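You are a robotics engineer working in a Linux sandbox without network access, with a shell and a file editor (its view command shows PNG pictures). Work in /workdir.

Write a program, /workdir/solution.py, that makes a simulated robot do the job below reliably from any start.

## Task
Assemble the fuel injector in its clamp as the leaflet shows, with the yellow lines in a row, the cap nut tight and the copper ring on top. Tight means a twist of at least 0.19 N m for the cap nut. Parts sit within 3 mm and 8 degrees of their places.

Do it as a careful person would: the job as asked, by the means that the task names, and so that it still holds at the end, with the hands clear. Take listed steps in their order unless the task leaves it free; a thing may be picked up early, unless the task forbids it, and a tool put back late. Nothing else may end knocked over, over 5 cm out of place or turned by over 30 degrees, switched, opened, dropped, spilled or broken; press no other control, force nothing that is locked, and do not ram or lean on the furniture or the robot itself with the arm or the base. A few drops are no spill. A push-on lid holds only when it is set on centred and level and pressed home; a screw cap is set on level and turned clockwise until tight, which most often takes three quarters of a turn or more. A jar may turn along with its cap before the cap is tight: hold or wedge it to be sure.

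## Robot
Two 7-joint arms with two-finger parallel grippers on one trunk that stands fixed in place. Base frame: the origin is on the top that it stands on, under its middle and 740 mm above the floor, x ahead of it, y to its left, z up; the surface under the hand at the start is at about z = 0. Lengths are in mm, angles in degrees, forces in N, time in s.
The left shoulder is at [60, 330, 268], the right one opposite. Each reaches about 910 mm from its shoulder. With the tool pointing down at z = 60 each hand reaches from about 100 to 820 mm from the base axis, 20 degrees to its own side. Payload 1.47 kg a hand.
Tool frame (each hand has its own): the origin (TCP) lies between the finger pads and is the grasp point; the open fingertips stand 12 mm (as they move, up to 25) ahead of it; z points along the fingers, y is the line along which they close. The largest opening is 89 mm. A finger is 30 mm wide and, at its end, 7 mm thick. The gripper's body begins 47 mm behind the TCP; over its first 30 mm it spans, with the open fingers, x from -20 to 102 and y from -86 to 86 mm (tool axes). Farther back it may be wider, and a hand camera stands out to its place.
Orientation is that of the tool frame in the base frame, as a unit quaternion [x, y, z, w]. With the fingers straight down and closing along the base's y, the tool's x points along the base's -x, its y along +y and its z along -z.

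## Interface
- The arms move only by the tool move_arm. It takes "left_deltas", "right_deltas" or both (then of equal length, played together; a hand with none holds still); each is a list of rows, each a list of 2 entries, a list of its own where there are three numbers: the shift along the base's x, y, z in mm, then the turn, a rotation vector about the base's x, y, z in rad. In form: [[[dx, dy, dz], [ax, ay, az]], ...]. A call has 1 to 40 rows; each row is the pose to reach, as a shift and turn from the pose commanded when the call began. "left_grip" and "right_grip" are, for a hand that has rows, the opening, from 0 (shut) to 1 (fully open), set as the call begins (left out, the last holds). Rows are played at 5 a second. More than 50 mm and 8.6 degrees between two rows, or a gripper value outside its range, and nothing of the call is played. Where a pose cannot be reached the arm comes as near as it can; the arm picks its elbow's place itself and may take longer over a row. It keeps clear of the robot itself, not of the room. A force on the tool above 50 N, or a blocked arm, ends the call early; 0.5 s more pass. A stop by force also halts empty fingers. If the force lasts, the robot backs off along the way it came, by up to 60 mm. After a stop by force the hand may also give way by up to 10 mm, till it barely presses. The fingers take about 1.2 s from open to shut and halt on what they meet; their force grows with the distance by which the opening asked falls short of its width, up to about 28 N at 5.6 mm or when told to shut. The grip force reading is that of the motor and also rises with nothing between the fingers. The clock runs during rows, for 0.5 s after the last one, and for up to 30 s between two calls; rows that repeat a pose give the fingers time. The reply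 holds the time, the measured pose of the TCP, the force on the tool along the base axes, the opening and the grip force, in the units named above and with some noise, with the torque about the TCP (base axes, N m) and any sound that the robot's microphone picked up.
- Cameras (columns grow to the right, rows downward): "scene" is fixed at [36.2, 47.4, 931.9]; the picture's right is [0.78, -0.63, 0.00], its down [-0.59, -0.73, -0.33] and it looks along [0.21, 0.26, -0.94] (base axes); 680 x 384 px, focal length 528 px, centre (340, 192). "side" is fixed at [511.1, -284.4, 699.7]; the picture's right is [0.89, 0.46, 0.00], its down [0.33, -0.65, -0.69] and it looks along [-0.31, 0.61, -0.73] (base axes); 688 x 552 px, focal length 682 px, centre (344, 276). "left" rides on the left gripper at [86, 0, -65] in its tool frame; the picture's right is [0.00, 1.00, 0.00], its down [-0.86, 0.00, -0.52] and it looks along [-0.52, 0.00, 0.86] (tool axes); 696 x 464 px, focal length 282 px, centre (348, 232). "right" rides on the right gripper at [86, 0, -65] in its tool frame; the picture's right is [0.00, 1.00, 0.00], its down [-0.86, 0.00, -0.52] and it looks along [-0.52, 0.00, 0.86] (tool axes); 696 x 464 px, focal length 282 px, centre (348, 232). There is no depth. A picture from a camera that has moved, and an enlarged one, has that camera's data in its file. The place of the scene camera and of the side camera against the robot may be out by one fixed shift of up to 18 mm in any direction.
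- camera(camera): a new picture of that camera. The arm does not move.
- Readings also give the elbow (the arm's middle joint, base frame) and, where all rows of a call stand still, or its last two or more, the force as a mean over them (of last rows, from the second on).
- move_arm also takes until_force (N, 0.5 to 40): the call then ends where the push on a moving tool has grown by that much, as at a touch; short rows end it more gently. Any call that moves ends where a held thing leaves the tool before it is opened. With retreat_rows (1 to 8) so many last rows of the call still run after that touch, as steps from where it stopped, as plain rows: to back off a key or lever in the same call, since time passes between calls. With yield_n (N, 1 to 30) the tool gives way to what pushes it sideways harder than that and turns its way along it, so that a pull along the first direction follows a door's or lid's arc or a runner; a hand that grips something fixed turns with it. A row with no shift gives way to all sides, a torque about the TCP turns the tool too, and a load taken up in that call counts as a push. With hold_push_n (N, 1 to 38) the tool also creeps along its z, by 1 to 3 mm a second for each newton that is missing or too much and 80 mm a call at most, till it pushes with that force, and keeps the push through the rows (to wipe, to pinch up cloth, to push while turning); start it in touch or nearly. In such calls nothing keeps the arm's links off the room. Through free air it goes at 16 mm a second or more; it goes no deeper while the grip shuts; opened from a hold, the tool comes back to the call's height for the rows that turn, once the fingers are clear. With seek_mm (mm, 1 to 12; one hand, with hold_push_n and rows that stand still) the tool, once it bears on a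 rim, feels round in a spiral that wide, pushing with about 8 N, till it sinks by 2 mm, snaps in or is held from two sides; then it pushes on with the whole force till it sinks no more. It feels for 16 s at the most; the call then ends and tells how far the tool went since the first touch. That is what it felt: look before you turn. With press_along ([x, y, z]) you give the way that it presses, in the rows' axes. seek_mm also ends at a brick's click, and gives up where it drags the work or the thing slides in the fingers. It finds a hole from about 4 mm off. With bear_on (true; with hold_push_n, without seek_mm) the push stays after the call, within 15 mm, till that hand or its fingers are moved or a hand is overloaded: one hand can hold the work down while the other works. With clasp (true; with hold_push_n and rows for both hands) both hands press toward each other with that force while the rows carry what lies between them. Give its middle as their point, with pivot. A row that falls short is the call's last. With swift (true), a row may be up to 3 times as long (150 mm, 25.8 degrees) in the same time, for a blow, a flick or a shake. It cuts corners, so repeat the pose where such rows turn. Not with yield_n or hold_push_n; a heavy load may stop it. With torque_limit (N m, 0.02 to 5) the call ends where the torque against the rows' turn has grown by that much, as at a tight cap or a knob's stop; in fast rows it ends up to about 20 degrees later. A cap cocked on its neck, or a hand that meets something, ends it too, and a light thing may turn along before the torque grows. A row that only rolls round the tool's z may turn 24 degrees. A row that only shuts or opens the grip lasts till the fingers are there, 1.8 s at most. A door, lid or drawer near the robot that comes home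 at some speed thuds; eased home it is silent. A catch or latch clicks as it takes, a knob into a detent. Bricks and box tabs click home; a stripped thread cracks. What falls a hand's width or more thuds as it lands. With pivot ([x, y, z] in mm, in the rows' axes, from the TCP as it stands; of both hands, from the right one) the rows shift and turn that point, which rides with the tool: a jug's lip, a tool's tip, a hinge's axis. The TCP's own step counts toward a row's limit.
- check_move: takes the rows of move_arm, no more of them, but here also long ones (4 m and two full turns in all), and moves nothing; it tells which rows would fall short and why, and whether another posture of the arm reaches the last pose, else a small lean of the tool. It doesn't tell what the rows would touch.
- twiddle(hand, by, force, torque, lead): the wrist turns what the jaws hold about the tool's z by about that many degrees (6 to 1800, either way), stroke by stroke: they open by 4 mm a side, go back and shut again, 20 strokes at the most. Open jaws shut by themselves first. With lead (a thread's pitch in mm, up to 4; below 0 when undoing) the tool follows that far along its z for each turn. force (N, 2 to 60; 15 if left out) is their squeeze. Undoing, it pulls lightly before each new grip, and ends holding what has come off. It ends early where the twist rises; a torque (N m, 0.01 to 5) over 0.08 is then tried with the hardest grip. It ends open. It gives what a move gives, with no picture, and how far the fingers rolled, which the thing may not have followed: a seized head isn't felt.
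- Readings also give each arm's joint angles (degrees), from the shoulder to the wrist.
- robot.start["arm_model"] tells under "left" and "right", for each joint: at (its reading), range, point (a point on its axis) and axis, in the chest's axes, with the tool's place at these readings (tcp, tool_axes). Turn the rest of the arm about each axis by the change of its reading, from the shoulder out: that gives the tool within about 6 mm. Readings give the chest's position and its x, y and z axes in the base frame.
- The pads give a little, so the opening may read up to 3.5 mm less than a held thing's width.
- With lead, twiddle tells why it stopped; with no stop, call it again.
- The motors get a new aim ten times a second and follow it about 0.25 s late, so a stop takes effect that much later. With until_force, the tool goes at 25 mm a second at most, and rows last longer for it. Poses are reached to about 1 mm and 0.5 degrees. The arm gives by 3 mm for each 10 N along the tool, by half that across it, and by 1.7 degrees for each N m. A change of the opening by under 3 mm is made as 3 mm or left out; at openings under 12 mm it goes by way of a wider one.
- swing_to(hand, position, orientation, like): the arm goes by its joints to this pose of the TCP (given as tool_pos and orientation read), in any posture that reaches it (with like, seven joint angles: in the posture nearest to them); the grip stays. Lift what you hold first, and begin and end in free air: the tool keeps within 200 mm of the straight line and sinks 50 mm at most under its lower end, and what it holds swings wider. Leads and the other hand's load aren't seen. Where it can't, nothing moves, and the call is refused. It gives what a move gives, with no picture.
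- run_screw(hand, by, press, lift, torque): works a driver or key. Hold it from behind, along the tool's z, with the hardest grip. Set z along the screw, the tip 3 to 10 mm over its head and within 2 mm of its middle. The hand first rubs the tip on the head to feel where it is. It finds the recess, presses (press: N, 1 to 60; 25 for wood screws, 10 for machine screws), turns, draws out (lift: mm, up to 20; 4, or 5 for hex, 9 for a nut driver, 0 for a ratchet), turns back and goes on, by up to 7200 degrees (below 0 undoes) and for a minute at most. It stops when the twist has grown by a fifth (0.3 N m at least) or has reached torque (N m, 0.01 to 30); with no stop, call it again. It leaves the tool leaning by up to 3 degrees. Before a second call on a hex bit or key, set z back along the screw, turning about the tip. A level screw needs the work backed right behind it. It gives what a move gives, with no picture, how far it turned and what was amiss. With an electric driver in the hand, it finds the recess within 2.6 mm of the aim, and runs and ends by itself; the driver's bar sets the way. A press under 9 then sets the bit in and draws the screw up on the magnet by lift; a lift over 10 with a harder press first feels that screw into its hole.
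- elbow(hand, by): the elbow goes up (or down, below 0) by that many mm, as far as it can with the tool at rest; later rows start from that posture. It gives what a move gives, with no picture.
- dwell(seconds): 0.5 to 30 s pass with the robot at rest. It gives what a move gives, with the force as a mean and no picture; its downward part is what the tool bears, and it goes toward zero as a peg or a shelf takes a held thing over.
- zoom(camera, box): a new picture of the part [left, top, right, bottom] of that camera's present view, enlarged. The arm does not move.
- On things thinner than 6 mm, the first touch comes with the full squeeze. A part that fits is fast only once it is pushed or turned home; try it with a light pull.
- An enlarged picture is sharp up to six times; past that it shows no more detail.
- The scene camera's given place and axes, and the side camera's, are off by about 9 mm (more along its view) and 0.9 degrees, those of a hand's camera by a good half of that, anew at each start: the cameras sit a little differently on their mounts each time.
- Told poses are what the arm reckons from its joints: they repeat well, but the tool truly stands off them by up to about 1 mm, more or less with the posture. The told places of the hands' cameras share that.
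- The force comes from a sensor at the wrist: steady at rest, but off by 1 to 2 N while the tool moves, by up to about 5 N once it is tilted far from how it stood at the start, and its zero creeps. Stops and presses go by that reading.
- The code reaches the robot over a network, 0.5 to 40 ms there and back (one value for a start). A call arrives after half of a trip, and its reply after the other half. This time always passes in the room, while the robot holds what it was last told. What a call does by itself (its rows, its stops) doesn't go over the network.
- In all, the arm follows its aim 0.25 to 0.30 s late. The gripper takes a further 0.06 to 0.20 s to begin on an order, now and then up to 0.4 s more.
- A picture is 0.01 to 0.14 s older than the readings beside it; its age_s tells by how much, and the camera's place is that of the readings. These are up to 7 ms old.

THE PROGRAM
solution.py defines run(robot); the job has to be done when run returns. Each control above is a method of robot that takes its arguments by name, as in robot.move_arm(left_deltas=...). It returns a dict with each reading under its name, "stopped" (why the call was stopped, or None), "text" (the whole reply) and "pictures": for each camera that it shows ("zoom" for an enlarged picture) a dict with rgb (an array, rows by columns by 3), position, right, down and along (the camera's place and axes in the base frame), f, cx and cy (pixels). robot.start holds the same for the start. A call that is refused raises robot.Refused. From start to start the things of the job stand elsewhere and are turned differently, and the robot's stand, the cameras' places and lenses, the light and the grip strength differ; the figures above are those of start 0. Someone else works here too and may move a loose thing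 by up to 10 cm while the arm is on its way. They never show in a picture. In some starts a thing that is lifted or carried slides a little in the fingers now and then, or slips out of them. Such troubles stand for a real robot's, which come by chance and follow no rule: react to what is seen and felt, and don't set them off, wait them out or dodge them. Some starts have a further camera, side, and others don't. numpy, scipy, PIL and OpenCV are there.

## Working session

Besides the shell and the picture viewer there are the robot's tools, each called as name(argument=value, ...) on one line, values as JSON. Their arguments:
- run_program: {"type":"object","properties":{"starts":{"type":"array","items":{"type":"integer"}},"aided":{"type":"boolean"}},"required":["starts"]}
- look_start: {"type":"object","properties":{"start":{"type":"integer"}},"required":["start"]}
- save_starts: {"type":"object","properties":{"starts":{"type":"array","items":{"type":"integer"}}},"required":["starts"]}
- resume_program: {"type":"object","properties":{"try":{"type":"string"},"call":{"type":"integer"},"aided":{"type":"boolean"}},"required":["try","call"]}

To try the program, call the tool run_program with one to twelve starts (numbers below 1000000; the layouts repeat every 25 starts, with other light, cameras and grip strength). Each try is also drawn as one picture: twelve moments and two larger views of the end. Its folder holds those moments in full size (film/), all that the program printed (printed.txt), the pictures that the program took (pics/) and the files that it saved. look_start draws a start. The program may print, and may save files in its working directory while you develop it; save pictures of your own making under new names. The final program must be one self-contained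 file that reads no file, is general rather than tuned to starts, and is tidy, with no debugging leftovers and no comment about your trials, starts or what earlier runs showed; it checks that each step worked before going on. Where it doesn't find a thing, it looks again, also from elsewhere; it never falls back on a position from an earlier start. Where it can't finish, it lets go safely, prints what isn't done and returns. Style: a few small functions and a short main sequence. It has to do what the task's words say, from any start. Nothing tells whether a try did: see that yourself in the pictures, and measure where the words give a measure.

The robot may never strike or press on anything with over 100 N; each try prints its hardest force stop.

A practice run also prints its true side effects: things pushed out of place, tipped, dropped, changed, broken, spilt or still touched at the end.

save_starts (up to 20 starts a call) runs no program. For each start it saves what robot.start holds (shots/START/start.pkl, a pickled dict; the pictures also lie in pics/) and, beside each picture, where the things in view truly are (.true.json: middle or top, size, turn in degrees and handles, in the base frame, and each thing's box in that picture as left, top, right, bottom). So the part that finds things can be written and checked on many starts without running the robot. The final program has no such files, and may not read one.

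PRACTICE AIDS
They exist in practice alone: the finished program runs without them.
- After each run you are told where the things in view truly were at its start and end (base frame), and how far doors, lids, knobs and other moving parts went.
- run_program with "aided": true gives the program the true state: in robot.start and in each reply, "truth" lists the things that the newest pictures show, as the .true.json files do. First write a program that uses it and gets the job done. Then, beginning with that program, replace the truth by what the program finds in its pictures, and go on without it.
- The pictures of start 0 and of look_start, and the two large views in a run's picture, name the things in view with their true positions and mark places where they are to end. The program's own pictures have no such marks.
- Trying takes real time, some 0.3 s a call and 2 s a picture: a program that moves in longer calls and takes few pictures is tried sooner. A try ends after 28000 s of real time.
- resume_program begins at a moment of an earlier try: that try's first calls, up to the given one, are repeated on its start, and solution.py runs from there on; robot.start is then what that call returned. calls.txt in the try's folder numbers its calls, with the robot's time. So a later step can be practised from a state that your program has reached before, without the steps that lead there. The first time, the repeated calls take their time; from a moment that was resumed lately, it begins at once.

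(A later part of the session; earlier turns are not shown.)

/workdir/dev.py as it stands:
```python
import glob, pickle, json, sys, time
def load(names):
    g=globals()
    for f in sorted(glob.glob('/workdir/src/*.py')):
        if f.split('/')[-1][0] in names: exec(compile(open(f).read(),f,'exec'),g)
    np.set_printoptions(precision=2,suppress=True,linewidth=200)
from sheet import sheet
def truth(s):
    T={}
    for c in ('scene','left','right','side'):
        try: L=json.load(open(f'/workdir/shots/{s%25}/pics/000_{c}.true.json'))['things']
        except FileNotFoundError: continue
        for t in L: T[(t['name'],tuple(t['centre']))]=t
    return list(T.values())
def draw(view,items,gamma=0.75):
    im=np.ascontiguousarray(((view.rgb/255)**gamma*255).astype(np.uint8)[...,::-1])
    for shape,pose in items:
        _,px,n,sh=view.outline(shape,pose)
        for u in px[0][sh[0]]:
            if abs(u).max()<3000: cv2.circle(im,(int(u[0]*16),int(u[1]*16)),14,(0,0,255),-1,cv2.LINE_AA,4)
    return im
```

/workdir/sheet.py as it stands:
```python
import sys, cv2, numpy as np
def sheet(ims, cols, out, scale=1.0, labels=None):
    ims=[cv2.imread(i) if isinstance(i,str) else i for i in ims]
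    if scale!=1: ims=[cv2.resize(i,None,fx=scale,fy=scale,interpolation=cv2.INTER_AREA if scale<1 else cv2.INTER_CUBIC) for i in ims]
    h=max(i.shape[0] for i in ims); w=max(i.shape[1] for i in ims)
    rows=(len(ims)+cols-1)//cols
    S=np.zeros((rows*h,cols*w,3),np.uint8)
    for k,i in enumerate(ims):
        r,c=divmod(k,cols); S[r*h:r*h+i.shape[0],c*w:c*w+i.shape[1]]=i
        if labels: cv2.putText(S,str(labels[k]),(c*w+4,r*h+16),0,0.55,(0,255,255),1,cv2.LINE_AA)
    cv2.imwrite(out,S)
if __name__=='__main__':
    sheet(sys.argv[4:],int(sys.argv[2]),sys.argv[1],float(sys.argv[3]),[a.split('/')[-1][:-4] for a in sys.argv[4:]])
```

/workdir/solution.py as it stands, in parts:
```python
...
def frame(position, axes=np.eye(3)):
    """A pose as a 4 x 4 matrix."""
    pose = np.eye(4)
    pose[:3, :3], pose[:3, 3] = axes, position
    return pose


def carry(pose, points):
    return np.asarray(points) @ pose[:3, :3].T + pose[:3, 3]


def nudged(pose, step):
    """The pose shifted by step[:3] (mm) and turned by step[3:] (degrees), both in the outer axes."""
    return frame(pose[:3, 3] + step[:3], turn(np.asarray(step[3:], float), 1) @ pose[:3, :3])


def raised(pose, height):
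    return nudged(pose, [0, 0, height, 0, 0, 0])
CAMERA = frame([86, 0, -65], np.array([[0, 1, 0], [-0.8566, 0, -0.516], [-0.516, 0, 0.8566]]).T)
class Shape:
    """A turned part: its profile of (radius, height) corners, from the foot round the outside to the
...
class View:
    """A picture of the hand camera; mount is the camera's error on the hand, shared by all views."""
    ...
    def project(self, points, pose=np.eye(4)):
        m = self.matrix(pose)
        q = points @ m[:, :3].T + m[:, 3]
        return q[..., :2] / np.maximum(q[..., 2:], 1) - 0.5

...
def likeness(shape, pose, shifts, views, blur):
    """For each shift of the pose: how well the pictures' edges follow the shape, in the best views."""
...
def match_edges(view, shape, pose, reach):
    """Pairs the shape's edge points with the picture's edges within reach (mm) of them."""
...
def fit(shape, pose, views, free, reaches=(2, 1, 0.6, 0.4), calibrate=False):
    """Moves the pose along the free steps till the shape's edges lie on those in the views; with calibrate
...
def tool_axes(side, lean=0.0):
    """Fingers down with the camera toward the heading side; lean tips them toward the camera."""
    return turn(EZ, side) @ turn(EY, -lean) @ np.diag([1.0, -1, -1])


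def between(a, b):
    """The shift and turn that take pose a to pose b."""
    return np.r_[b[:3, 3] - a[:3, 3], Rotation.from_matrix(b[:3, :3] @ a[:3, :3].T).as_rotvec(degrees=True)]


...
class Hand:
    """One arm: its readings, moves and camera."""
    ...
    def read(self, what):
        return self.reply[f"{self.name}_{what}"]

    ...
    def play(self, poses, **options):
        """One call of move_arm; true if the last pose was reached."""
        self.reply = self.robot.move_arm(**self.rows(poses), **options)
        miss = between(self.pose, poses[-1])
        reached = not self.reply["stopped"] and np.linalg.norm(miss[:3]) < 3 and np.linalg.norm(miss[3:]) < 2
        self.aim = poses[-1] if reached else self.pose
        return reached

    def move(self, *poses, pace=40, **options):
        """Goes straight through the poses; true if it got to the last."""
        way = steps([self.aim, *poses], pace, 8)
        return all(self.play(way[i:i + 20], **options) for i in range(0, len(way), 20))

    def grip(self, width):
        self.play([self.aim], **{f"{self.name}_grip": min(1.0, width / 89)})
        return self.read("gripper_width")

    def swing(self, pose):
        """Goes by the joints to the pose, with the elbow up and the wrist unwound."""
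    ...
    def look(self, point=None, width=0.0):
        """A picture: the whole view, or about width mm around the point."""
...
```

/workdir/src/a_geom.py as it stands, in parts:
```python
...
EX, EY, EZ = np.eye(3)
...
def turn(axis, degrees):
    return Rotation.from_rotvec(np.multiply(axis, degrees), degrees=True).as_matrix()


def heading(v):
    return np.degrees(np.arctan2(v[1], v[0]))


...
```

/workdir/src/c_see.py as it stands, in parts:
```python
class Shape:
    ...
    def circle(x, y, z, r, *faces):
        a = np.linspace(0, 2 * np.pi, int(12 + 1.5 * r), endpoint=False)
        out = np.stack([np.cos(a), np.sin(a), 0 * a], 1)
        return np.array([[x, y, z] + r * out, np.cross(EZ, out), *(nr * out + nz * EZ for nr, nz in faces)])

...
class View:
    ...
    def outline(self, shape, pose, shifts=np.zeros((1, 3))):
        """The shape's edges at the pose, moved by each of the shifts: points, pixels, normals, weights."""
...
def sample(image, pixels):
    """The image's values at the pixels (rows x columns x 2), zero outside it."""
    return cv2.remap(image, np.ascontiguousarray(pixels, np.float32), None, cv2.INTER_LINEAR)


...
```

run_program(starts=[0])

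```text
start 0: the program ran to its end; ended at 157 s after 126 calls; force stops 0; side effects: none; picture: runs/011_start0/film.png
truly, at the start (base frame, mm): spacer sleeve middle [420.0, 277.0, 7.0], turned -21.0 degrees; spring middle [311.0, 501.0, 16.0], turned -36.0 degrees; thrust piece middle [203.0, 150.0, 10.0], turned -31.0 degrees; dowel pin middle [293.0, 373.0, 19.0], turned -80.0 degrees; dowel pin middle [301.0, 323.0, 19.0], turned -80.0 degrees; stop disc middle [250.0, 86.0, 6.0], turned -87.0 degrees; nozzle needle middle [285.0, 422.0, 31.0], turned -80.0 degrees; nozzle middle [130.0, 230.0, 30.0], turned 79.0 degrees; copper ring middle [268.0, -50.0, 18.0], turned -79.0 degrees; cap nut middle [108.0, 109.0, 22.0], turned 108.0 degrees; parts holder middle [321.0, 377.0, 14.0], turned -80.0 degrees; ring peg middle [268.0, -50.0, 11.0], turned -79.0 degrees; injector leaflet middle [564.0, 182.0, 133.0], turned -97.0 degrees; valve bonnet middle [276.0, -201.0, 23.0], turned -95.0 degrees; corroded disc middle [383.0, -251.0, 37.0], turned -95.0 degrees
truly, at the end (base frame, mm): spacer sleeve middle [420.0, 277.0, 7.0], turned -21.0 degrees; spring middle [311.0, 501.0, 16.0], turned -36.0 degrees; thrust piece middle [203.0, 150.0, 10.0], turned -31.0 degrees; dowel pin middle [293.0, 373.0, 19.0], turned -80.0 degrees; dowel pin middle [301.0, 323.0, 19.0], turned -80.0 degrees; stop disc middle [250.0, 86.0, 6.0], turned -87.0 degrees; nozzle needle middle [285.0, 422.0, 31.0], turned -80.0 degrees; nozzle middle [130.0, 230.0, 30.0], turned 79.0 degrees; copper ring middle [268.0, -50.0, 18.0], turned -79.0 degrees; cap nut middle [108.0, 109.0, 22.0], turned 108.0 degrees; corroded disc middle [383.0, -251.0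, 37.0], turned -95.0 degrees; valve bonnet middle [276.0, -201.0, 23.0], turned -95.0 degrees; parts holder middle [321.0, 377.0, 14.0], turned -80.0 degrees; injector leaflet middle [564.0, 182.0, 133.0], turned -97.0 degrees; ring peg middle [268.0, -50.0, 11.0], turned -79.0 degrees
[3.8, -35.2, -36.3, 154.7, 29.6, 81.7, 56.1]
```

```bash
cd /workdir
cat > e3.py <<'EOF'
import dev; dev.load('abcd'); from dev import *
D=pickle.load(open('runs/011_start0/data.pkl','rb'))
mount=np.zeros(6)
views=[View(d[0],mount) for d in D['body']]
for v,d in list(zip(views,D['body']))[::5]: print(between(CAMERA,np.linalg.inv(d[1])@v.told),d[4])
TOP=Shape([(0,0),(17.5,0),(17.5,0.1),(8.3,0.1),(8.3,-5)])
ps=[]
for v in views:
    g=np.mgrid[-20:20:1,-20:20:1,0:1].reshape(3,-1).T.astype(float); p=frame([297,205,108])
    sc=likeness(TOP,p,g,[v],0.7); p=nudged(p,np.r_[g[sc.argmax()],0,0,0]); p,q=fit(TOP,p,[v],np.eye(6)[:3]); ps.append(p)
    print(p[:3,3],round(q,2),end=' | ')
# joint calibration from per-view matches
def joint(shape,ps,views,spin=False):
    pairs=[match_edges(v,shape,p,0.5) for v,p in zip(views,ps)]
    def res(x):
        mount[:]=x[3:]
        return np.concatenate([((v.project(pt,frame(x[:3],p[:3,:3]))-px)*n).sum(1)*w for v,p,(pt,px,n,w) in zip(views,ps,pairs)])
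    x=least_squares(res,np.r_[ps[0][:3,3],mount],loss='cauchy',f_scale=0.3).x; res(x); return x
x=joint(TOP,ps,views); print('\n',x)
p=frame(x[:3])
for v,d in zip(views,D['body']):
    p2,q=fit(TOP,p,[v],np.eye(6)[:2]); print((p2-p)[:2,3],round(q,2),np.round(d[4]))
pickle.dump((mount,p),open('m0.pkl','wb'))
EOF
python3 e3.py
```

```text
[ 0.39 -0.76  0.84 -0.04  0.02 -0.05] [52.8, -43.5, -22.2, 155.8, -16.7, 66.5, -106.7]
[ 0.44 -0.53  0.8  -0.01 -0.07 -0.03] [6.9, -42.8, 18.8, 156.2, 13.9, 65.6, 65.7]
[ 0.59 -0.78  1.07 -0.06 -0.05 -0.05] [37.3, -37.5, -9.7, 161.2, -6.8, 56.5, -36.4]
[290.68 206.48 101.84] 0.92 | [291.94 206.48 101.98] 0.91 | [292.95 207.26 102.3 ] 0.92 | [293.19 208.62 101.91] 0.97 | [292.51 209.74 102.09] 0.97 | [291.65 210.28 102.43] 1.0 | [290.14 210.   102.51] 1.0 | [289.78 209.31 102.89] 1.0 | [292.17 209.92 102.88] 1.0 | [292.66 207.64 102.42] 1.0 | [295.52 195.69 105.  ] 0.53 | [292.8  208.36 103.23] 1.0 | [293.1  206.96 102.28] 1.0 | [291.77 210.03 103.24] 1.0 | [293.2  209.81 102.09] 1.0 | 
 [291.13 207.97 100.35  -4.51   2.55   2.79   0.65   1.99  -2.98]
[ 0.11 -0.02] 0.84 [  53.  -44.  -22.  156.  -17.   66. -107.]
[0.01 0.12] 0.85 [ 43. -41. -14. 156. -10.  65. -73.]
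[-0.08  0.05] 0.9 [ 34. -41.  -6. 156.  -4.  64. -38.]
[0.04 0.05] 0.81 [ 24. -41.   3. 156.   2.  64.  -4.]
[-0.15 -0.01] 0.89 [ 16. -41.  10. 156.   8.  64.  31.]
[ 0.14 -0.09] 1.0 [  7. -43.  19. 156.  14.  66.  66.]
[ 0.02 -0.04] 1.0 [ -2. -45.  27. 156.  20.  68. 100.]
[-0.13 -0.14] 1.0 [ -4. -47.  23. 146.  17.  79. 100.]
[0.   0.06] 1.0 [ 17. -43.   8. 146.   6.  77.  32.]
[-0.3  -0.21] 0.91 [ 38. -43.  -8. 146.  -5.  77. -36.]
[0.08 0.12] 0.8 [ 37. -38. -10. 161.  -7.  56. -36.]
[-0.11  0.16] 0.94 [ 28. -70. -28. 172.  -6.  61. -53.]
[-0.05  0.18] 0.95 [ 40. -24.  -1. 140.  -8.  78. -29.]
[0.17 0.19] 1.0 [ 30. -73.  24. 174.   5.  60.  49.]
[ 0.07 -0.04] 0.97 [ 18. -23.   0. 139.   8.  78.  26.]
```

```bash
cd /workdir; cat > e4.py <<'EOF'
import dev; dev.load('abcd'); from dev import *
D=pickle.load(open('runs/011_start0/data.pkl','rb'))
mount,pb=pickle.load(open('m0.pkl','rb'))
print(np.mean([np.linalg.inv(d[1])@View(d[0],mount).told for k in ('body','nut','pins') for d in D[k]],0))
# remove the gauge turn about the tool axis
M=CAMERA@nudged(np.eye(4),mount); best=min(np.arange(-6,6,.05),key=lambda a:np.linalg.norm(between(np.eye(4),np.linalg.inv(CAMERA)@frame([0,0,0],turn(EZ,a))@M)/[4,4,4,.5,.5,.5]))
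mount[:]=between(np.eye(4),np.linalg.inv(CAMERA)@frame([0,0,0],turn(EZ,best))@M); print(mount)
pickle.dump((mount,pb),open('m1.pkl','wb'))
def shapefit(make,x0,pose,views,free):
    x0=np.array(x0,float)
    g=np.mgrid[-5:5.1:1,-5:5.1:1,-2:2.1:1].reshape(3,-1).T; sh=make(x0); pose=nudged(pose,np.r_[g[likeness(sh,pose,g,views,0.6).argmax()],0,0,0])
    for reach in (1.5,1,0.6,0.4,0.4):
        pose,q=fit(make(x0),pose,views,free,(reach,))
        sh=make(x0); pairs=[match_edges(v,sh,pose,reach) for v in views]
        def pts(x,v): return v.outline(make(x),pose)[0][0]
        base=[pts(x0,v) for v in views]; idx=[[np.abs(b-p).sum(1).argmin() for p in pr[0]] for b,pr in zip(base,pairs)]
        def res(x):
            o=[]
            for v,i,b,(pt,px,n,w) in zip(views,idx,base,pairs):
                P=pts(x,v)
                if len(P)!=len(b): P=b
                o.append(((v.project(P[i],pose)-px)*n).sum(1)*w)
            return np.r_[np.concatenate(o),0.05*(x-x0)]
        x0=least_squares(res,x0,loss='cauchy',f_scale=reach/4).x
    return x0,pose,q
F3=np.eye(6)[:3]; F4=np.eye(6)[[0,1,2,5]]
jobs={
'body':(lambda x:Shape([(0,-8),(x[0],-8),(x[0],0),(x[1],0),(x[1],-5)]),[17.4,8.3],frame([291,208,100.3]),F3),
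'sleeve':(lambda x:Shape([(0,0),(x[0],0),(x[0],x[2]),(x[1],x[2]),(x[1],0)]),[7.7,5,13],frame([420,277,0]),F3),
'spring':(lambda x:Shape([(0,0),(x[0],0),(x[0],x[2]),(x[1],x[2]),(x[1],0)]),[7.7,5,31],frame([311,501,0]),F3),
'thrust':(lambda x:Shape([(0,0),(x[1],0),(x[1],x[2]),(x[0],x[2]),(x[0],x[3]),(0,x[3])]),[7.7,4.2,8,19],frame([203,150,0]),F3),
'disc':(lambda x:Shape([(0,0),(x[0],0),(x[0],x[1]),(0,x[1])],[(0,0,x[2]),(x[3],x[4],x[5]),(x[3],-x[4],x[5]),(x[6],0,1.1)]),[17.4,12,2.5,3.9,11.8,2.8,-13],frame([250,86,0],turn(EZ,-177)),F4),
'nozzle':(lambda x:Shape([(0,0),(x[0],0),(x[0],x[1]),(x[2],x[1]),(x[2],x[3]),(x[4],x[5]),(1.2,60),(0,60)]),[17.4,14.5,9,47,3.5,56],frame([130,230,0]),F3),
'ring':(lambda x:Shape([(0,0),(x[0],0),(x[0],x[2]),(x[1],x[2]),(x[1],0)]),[16.4,9.7,4],frame([268,-50,16]),F3),
}
ims=[]
for k,(mk,x0,p,fr) in jobs.items():
    views=[View(d[0],mount) for d in D[k]][:8]
    x,p,q=shapefit(mk,x0,p,views,fr); print(k,x,p[:3,3],round(heading(p[:3,0]),1),round(q,2))
    ims.append(draw(views[-1],[(mk(x),p)])[:,116:580])
    if k=='body':
        pp=max((frame(p[:3,3],turn(EZ,a)) for a in range(0,360,3)),key=lambda pp:likeness(Shape([(0,-8),(17.4,-8),(17.4,0),(0,0)],[(3.9,11.8,2.8),(3.9,-11.8,2.8)]),pp,np.zeros((1,3)),views,.4)[0])
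        x,p,q=shapefit(lambda x:Shape([(0,-8),(17.4,-8),(17.4,0),(0,0)],[(0,0,x[4]),(x[0],x[1],x[2]),(x[0],-x[1],x[2]),(x[3],0,1)]),[3.9,11.8,2.8,-13,8.3],pp,views,F4); print(x,p[:3,3],heading(p[:3,0])); pickle.dump((mount,p),open('m1.pkl','wb'))
ims.append(draw(View(D['nut'][1][0],mount),[])[:,116:580])
sheet(ims,4,'v/a.png',0.9)
EOF
python3 e4.py
```

```text
[[  0.    -0.86  -0.52  86.39]
 [  1.     0.     0.    -0.65]
 [ -0.    -0.52   0.86 -64.21]
 [  0.     0.     0.     1.  ]]
[0.6  2.45 2.73 0.64 0.18 0.07]
body [17.39  8.43] [291.34 208.25 100.5 ] 0.0 0.95
[  4.37  11.92   2.71 -12.73   8.48] [291.34 208.26 100.48] 175.22596439399052
sleeve [ 7.79  5.01 12.88] [419.44 276.06  -0.49] 0.0 0.82
spring [ 7.81  4.87 30.78] [310.85 500.5   -1.13] 0.0 0.83
thrust [ 7.47  4.21  7.77 19.14] [202.48 149.85   0.63] 0.0 0.66
disc [ 17.39  12.06   2.55   4.37  11.92   2.75 -12.84] [249.46  86.03   0.31] -177.0 0.76
nozzle [17.33 15.    8.9  46.59  3.5  56.  ] [129.64 229.67   1.43] 0.0 0.5
ring [16.32  9.64  4.09] [266.41 -50.42  15.73] 0.0 0.83
```

View /workdir/v/a.png

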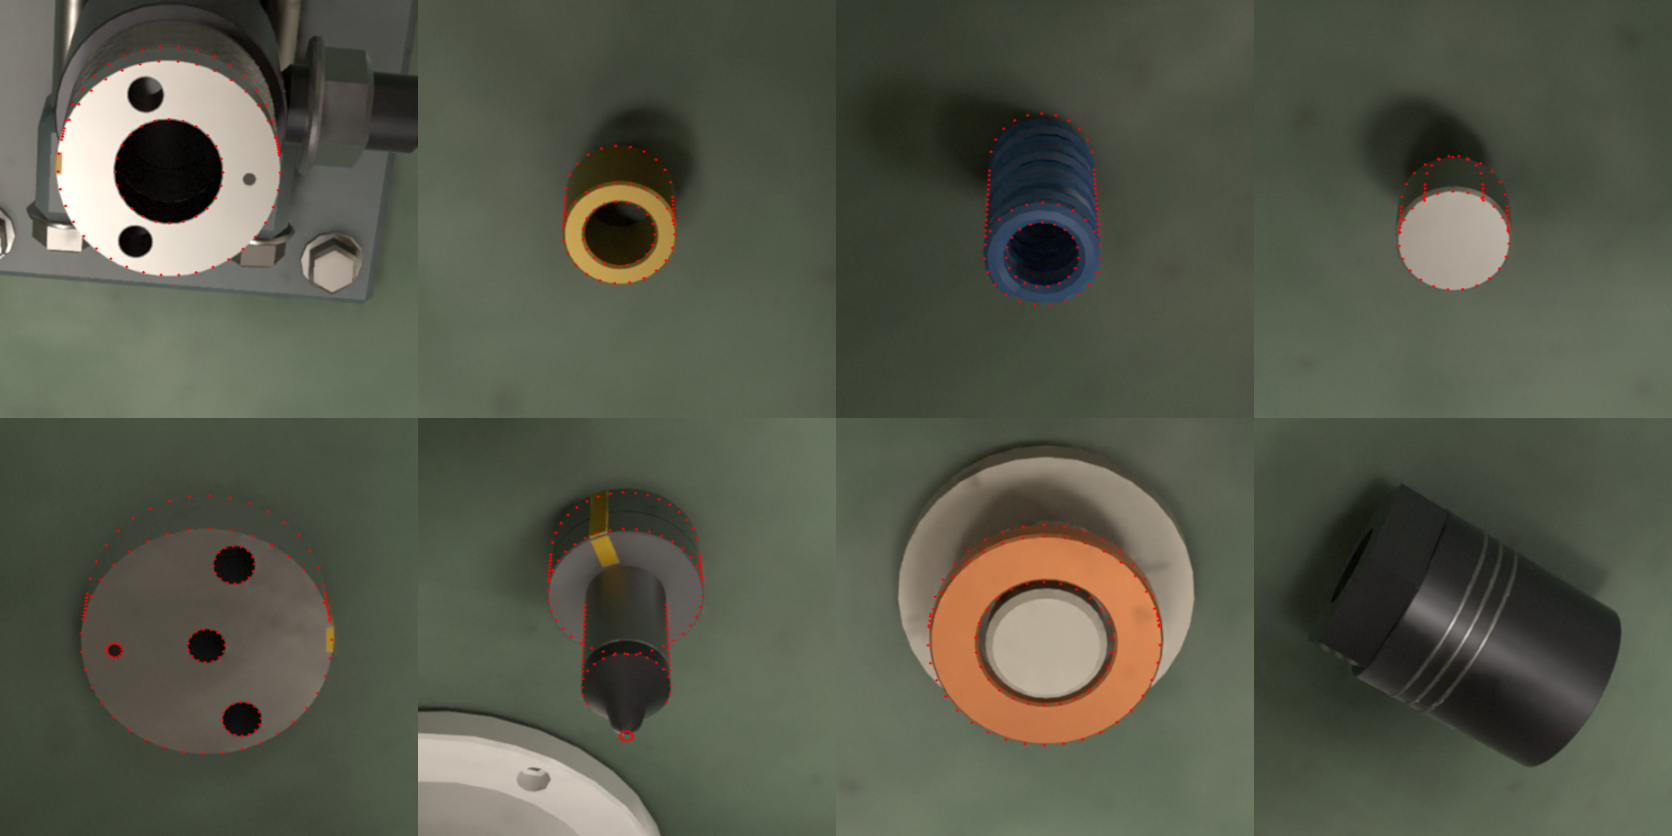

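```bash
cd /workdir
cat > e5.py <<'EOF'
import dev; dev.load('abcd'); from dev import *
D=pickle.load(open('runs/011_start0/data.pkl','rb'))
mount,pb=pickle.load(open('m1.pkl','rb'))
def plane(view,pose,ur,vr,s,step=10):
    U,V=np.meshgrid(np.arange(*ur,s),np.arange(vr[1],vr[0],-s))
    im=sample(view.rgb,view.project(np.dstack([U,V,0*U]),pose)); im=np.ascontiguousarray(((im/255)**.65*255).astype(np.uint8)[...,::-1])
    for u in range(-400,400,step):
        x=int((u-ur[0])/s); y=int((vr[1]-u)/s)
        for w in range(-400,400,step): cv2.circle(im,(x,int((vr[1]-w)/s)),1,(0,0,255) if (u%(5*step) or w%(5*step)) else (0,255,255),-1)
        if u%(2*step)==0: cv2.putText(im,str(u),(x-8,10),0,.33,(255,255,0)); cv2.putText(im,str(u),(0,y+4),0,.33,(255,255,0))
    return im
if __name__=='__main__':
    mr=np.zeros(6); v=View(D['side'][0][0],mr)
    S=Shape([(0,-60),(20,-60),(20,-26.5),(17.4,-26.5),(17.4,0),(0,0)])
    g=np.mgrid[-20:20:.5,0:1,-20:20:.5].reshape(3,-1).T; d=g[likeness(S,pb,g,[v],.4).argmax()]; print(d)
    mr[:3]=-v.told[:3,:3].T@d
    ims=[plane(v,frame(pb[:3,3]*[1,1,0],np.array([pb[:3,0],EZ,np.cross(pb[:3,0],EZ)]).T),(-80,70),(-10,110),.25)]
    c=View(D['clamp'][1][0],mount); ims.append(plane(c,frame(pb[:3,3]*[1,1,0]+[0,0,10],pb[:3,:3]),(-80,80),(-80,80),.33))
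    c=View(D['pins'][1][0],mount); ims.append(plane(c,frame([321,377,16],turn(EZ,-80)),(-90,90),(-65,65),.3))
    for i,ax in ((0,0),(1,1),(2,1)):
        d=D['hand'][i]; T=d[1]; A=np.array([T[:3,ax],-T[:3,2],T[:3,1-ax]]).T
        ims.append(plane(View(d[0],mr),frame(T[:3,3],A),(-140,140) if i<2 else (-90,90),(-30,330) if i<2 else (-35,120),.75 if i<2 else .33))
    sheet(ims,3,'v/a.png')
EOF
python3 e5.py
```

```text
[-3.5  0.   2.5]
```

View /workdir/v/a.png

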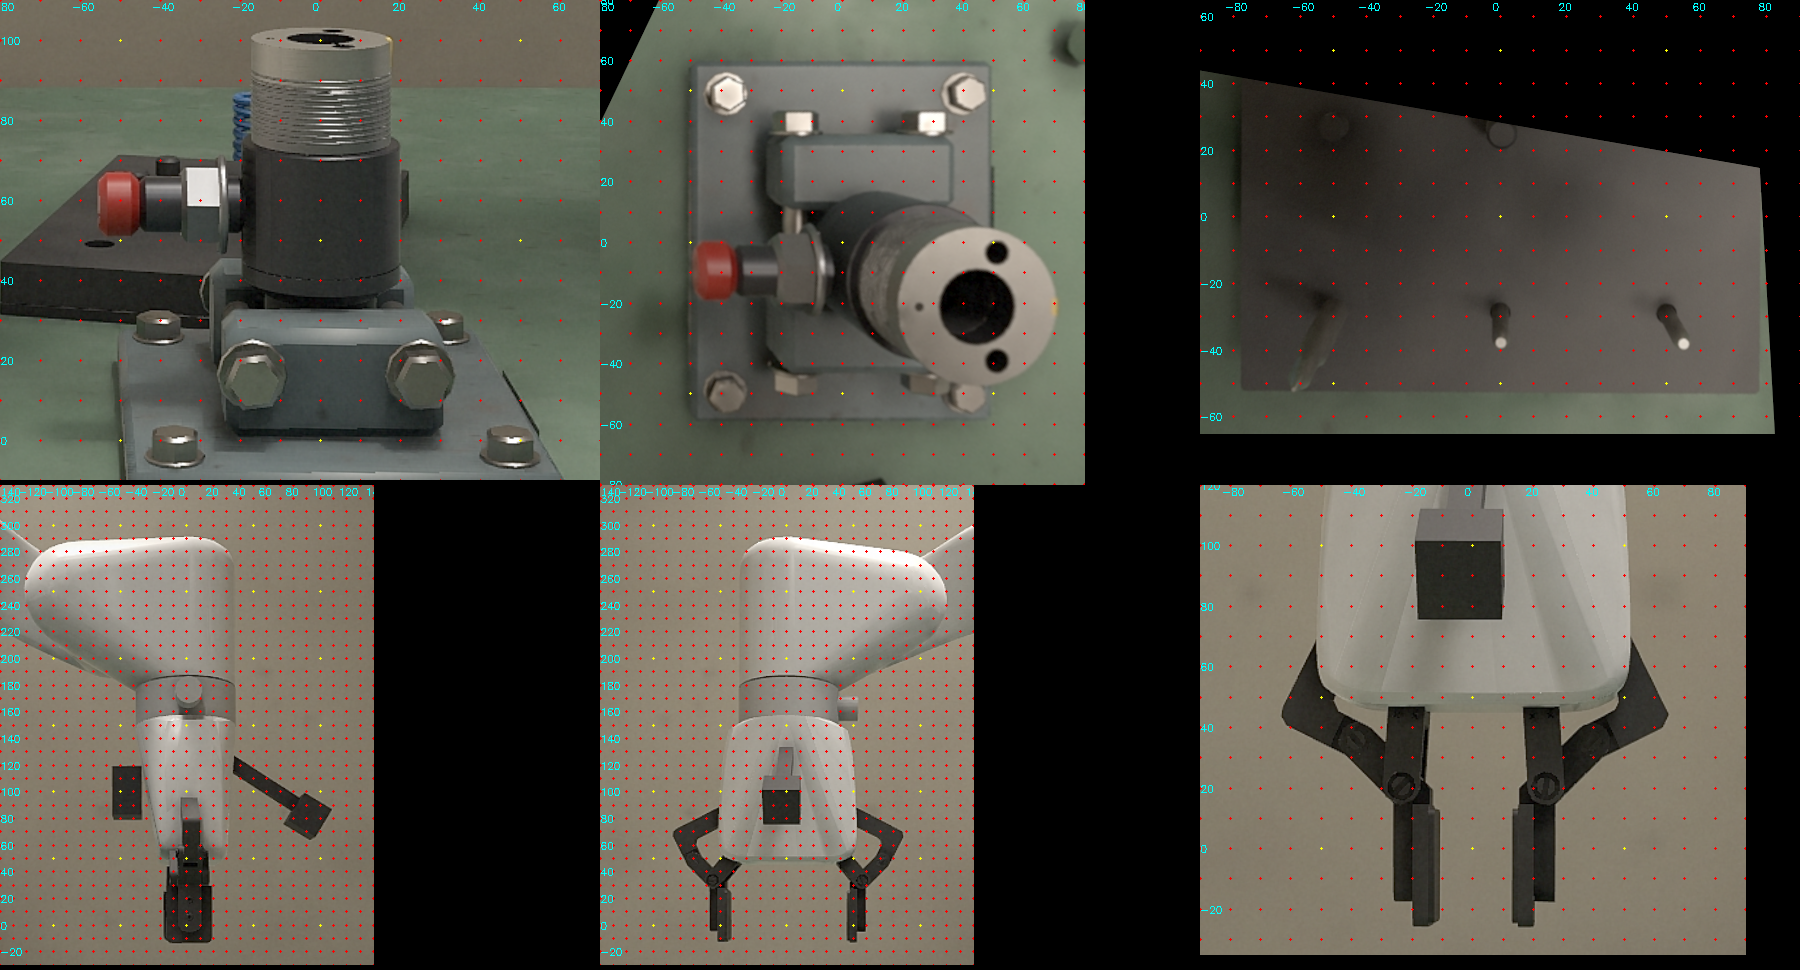

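```bash
cd /workdir
cat > t.py <<'EOF'
import pickle
def raw(v): return dict(rgb=v.rgb.astype(np.uint8),position=v.told[:3,3],right=v.told[:3,0],down=v.told[:3,1],along=v.told[:3,2],f=v.lens[0,0],cx=v.lens[0,2],cy=v.lens[1,2])
def settle(L,goal,tol=0.25):
    for i in range(8):
        e=between(L.pose,goal)
        if np.linalg.norm(e[:2])<tol: break
        L.play([nudged(L.aim,np.r_[e[:2]*0.7,0,0,0,0])])
    return i
def run(robot):
    L=Hand(robot,'left'); R=Hand(robot,'right'); out={}; log=open('log.txt','w')
    L.mount[:]=[0.6,2.45,2.73,0.64,0.18,0.07]
    def shot(tag,h,*a): v=h.look(*a); out.setdefault(tag,[]).append((raw(v),L.pose,R.pose,L.read('gripper_width'),L.read('joint angles'))); return v
    def tr(n): return [(t['centre'],t['tilt'],t['yaw'],t['foot_top_z']) for t in robot.camera(camera='right').get('truth') or robot.dwell(seconds=.5)['truth'] if t['name']==n]
    R.swing(frame([300,-330,300],tool_axes(0)))
    R.swing(frame([300,-160,150],tool_axes(-90,-58)))
    B=frame([291.34,208.26,100.48],turn(EZ,175.23))
    jobs=[('spacer sleeve',[419.44,276.06,0],15.6,5,90,(0,0),-4.0,0),('spring',[310.85,500.5,0],15.6,18,60,(0,0),-17,0),('thrust piece',[202.48,149.85,0],15.6,12.5,-60,(0,0),-11.5,0),
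      ('dowel pin',[301.2,322.6,4],4.6,21,90,(4.35,11.93),-19,85),('dowel pin',[292.8,372,4],4.6,21,90,(4.35,-11.93),-19,85)]
    for name,p,w,tip,side,xy,deep,pside in jobs:
        p=np.array(p,float); A=tool_axes(side)
        L.swing(frame(p*[1,1,0]+[0,0,300],A))
        if 'pin' in name:
            vs=[]
            for s in (side-80,side):
                L.move(frame(p+[0,0,130],tool_axes(s))); vs.append(shot('pinlook',L,p+[0,0,20],40))
            S=Shape([(0,0),(1.6,0),(1.6,.1),(0,.1)]); P=frame(p+[0,0,30]); g=np.mgrid[-3:3:.3,-3:3:.3,-2:2:.5].reshape(3,-1).T
            P=nudged(P,np.r_[g[likeness(S,P,g,vs,.2).argmax()],0,0,0]); P,q=fit(S,P,vs,np.eye(6)[:3],(.5,.3)); print('pin top',P[:3,3],q,file=log); p[:2]=P[:2,3]
        G=frame(p+[0,0,tip+25],A)
        L.move(raised(G,40)); L.grip(w+14); L.move(raised(G,3),pace=10); n=settle(L,G); L.move(raised(L.aim,-3),pace=2)
        wd=L.grip(0); held=np.linalg.inv(L.pose)@frame(p); print(name,'settle',n,'width',wd,L.read('contact_force'),held[:3,3].round(2),file=log)
        L.move(raised(L.aim,6),pace=2); print('  pull',L.read('contact_force'),file=log)
        L.move(raised(L.aim,30),pace=5); L.move(raised(L.aim,160))
        A=tool_axes(pside); T=frame(carry(B,[*xy,0])-A@(held[:3,3]*[1,0,1]),A)
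        L.move(raised(T,80)); L.move(raised(T,20)); settle(L,T)
        shot(name,L,B[:3,3]+[0,0,20],75); shot(name,R,B[:3,3]+[0,0,15],75)
        L.move(raised(L.aim,-18),pace=5); n=settle(L,T)
        for z in np.arange(0,deep-1,-2.):
            ok=L.play([raised(L.aim,-1),raised(L.aim,-2)],until_force=6)
            print('  ',z,ok,between(T,L.pose)[:3].round(1),L.read('contact_force'),file=log)
            if not ok: break
        L.grip(w+8); L.move(raised(L.aim,60),pace=20); print('  ->',tr(name),file=log); L.move(raised(L.aim,100))
    shot('end',R,B[:3,3],75)
    pickle.dump(out,open('data.pkl','wb')); log.close()
EOF
cat src/*.py t.py > solution.py
```

```text
(no output)
```

run_program(starts=[0], aided=true)

```text
start 0: the program ran to its end; ended at 214 s after 208 calls; force stops 0; side effects: none; picture: runs/012_start0/film.png
truly, at the start (base frame, mm): spacer sleeve middle [420.0, 277.0, 7.0], turned -21.0 degrees; spring middle [311.0, 501.0, 16.0], turned -36.0 degrees; thrust piece middle [203.0, 150.0, 10.0], turned -31.0 degrees; dowel pin middle [293.0, 373.0, 19.0], turned -80.0 degrees; dowel pin middle [301.0, 323.0, 19.0], turned -80.0 degrees; stop disc middle [250.0, 86.0, 6.0], turned -87.0 degrees; nozzle needle middle [285.0, 422.0, 31.0], turned -80.0 degrees; nozzle middle [130.0, 230.0, 30.0], turned 79.0 degrees; copper ring middle [268.0, -50.0, 18.0], turned -79.0 degrees; cap nut middle [108.0, 109.0, 22.0], turned 108.0 degrees; parts holder middle [321.0, 377.0, 14.0], turned -80.0 degrees; ring peg middle [268.0, -50.0, 11.0], turned -79.0 degrees; injector leaflet middle [564.0, 182.0, 133.0], turned -97.0 degrees; valve bonnet middle [276.0, -201.0, 23.0], turned -95.0 degrees; corroded disc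 middle [383.0, -251.0, 37.0], turned -95.0 degrees
truly, at the end (base frame, mm): spacer sleeve middle [291.0, 209.0, 51.0], turned -99.0 degrees; spring middle [225.0, 230.0, 8.0], turned 82.0 degrees; thrust piece middle [565.0, -319.0, 7.0], turned 126.0 degrees; dowel pin middle [177.0, 168.0, 2.0], turned 29.0 degrees; dowel pin middle [287.0, 197.0, 111.0], turned -86.0 degrees; stop disc middle [250.0, 86.0, 6.0], turned -87.0 degrees; nozzle needle middle [285.0, 422.0, 31.0], turned -81.0 degrees; nozzle middle [130.0, 230.0, 30.0], turned 79.0 degrees; copper ring middle [268.0, -50.0, 18.0], turned -79.0 degrees; cap nut middle [108.0, 109.0, 22.0], turned 108.0 degrees; valve bonnet middle [276.0, -201.0, 23.0], turned -95.0 degrees; corroded disc middle [383.0, -251.0, 37.0], turned -95.0 degrees; ring peg middle [268.0, -50.0, 11.0], turned -79.0 degrees; parts holder middle [320.0, 377.0, 14.0], turned -81.0 degrees; injector leaflet middle [564.0, 182.0, 133.0], turned -97.0 degrees
```

```bash
cd /workdir; R=$(ls -d runs/* | tail -1); cat $R/log.txt; python3 -c "
from sheet import *
import pickle
D=pickle.load(open('$R/data.pkl','rb'))
ims=[((d[0]['rgb'][::-1,::-1,::-1]/255)**.7*255).astype(np.uint8)[:,140:556] for k in D if k!='pinlook' for d in D[k]]
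sheet(ims[:8]+ims[-1:]+[D['pinlook'][0][0]['rgb'][:,140:556,::-1]],5,'v/a.png',0.9)"
```

```text
spacer sleeve settle 7 width 15.1 [0.0, 0.4, -0.1] [-0.63  0.54 30.7 ]
  pull [0.0, 0.2, -0.5]
   0.0 True [-0.5  0.1  0.8] [-0.3, 0.3, -0.3]
   -2.0 True [-0.3  0.1 -1.3] [0.2, 0.5, -0.4]
   -4.0 True [-0.3 -0.1 -3.5] [0.1, 0.5, -0.3]
  -> [([291.0, 209.0, 51.0], 0, -99.0, [44.0, 57.0])]
spring settle 7 width 16.0 [0.1, 0.2, -0.1] [ 0.27  1.08 42.89]
  pull [0.0, 0.3, -0.3]
   0.0 True [-0.2 -0.9 -0.5] [0.1, 0.6, -0.3]
   -2.0 True [ 0.2 -1.  -0.7] [0.5, 0.7, 1.9]
   -4.0 False [ 0.1 -0.9 -0.7] [-0.7, 0.7, 6.8]
  -> [([290.0, 214.0, 111.0], 28, -99.0, [93.0, 129.0])]
thrust piece settle 0 width 16.0 [0.0, 0.5, -0.2] [-0.48  0.25 37.2 ]
  pull [-0.1, 0.1, -0.5]
   0.0 True [ 0.4 -0.2 11.4] [2.4, -9.6, 15.8]
   -2.0 False [-0.  -0.3 10.7] [0.6, -9.4, 18.1]
  -> [([384.0, -126.0, 8.0], 90, -50.0, [-1.0, 17.0])]
pin top [301.13389743 323.39051107  35.79404141] 0.5853658536585366
dowel pin settle 7 width 4.8 [0.4, 0.4, -0.1] [-0.2   0.07 46.  ]
  pull [0.2, 0.2, -0.2]
   0.0 True [-0.1  0.1  0.3] [0.0, 0.1, -0.2]
   -2.0 True [-0.1  0.1 -2. ] [0.4, 0.2, -0.1]
   -4.0 True [-0.   0.1 -3.8] [0.0, 0.3, 0.2]
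   -6.0 True [ 0.1 -0.  -3.8] [-1.6, 1.3, 4.7]
   -8.0 False [ 0.8 -0.2 -4.4] [-2.3, 1.8, 7.2]
  -> [([293.0, 373.0, 19.0], 0, -80.0, [4.0, 34.0]), ([287.0, 197.0, 111.0], 1, -86.0, [96.0, 126.0])]
pin top [292.95487836 372.5206293   35.05588477] 0.5853658536585366
dowel pin settle 5 width 4.8 [0.2, 0.2, -0.1] [-0.05  0.69 47.1 ]
  pull [0.1, 0.2, -0.5]
   0.0 True [ 0.3 -0.5  0.4] [0.2, 0.5, -0.3]
   -2.0 True [-0.  -0.2 -0.7] [0.0, 0.2, -0.1]
   -4.0 True [ 0.3 -0.6 -2.4] [-0.2, 0.2, 0.5]
   -6.0 False [ 0.8 -0.9 -2.5] [-1.0, 0.8, 4.5]
  -> [([177.0, 168.0, 2.0], 90, 29.0, [-1.0, 6.0]), ([287.0, 197.0, 111.0], 1, -86.0, [96.0, 126.0])]
```

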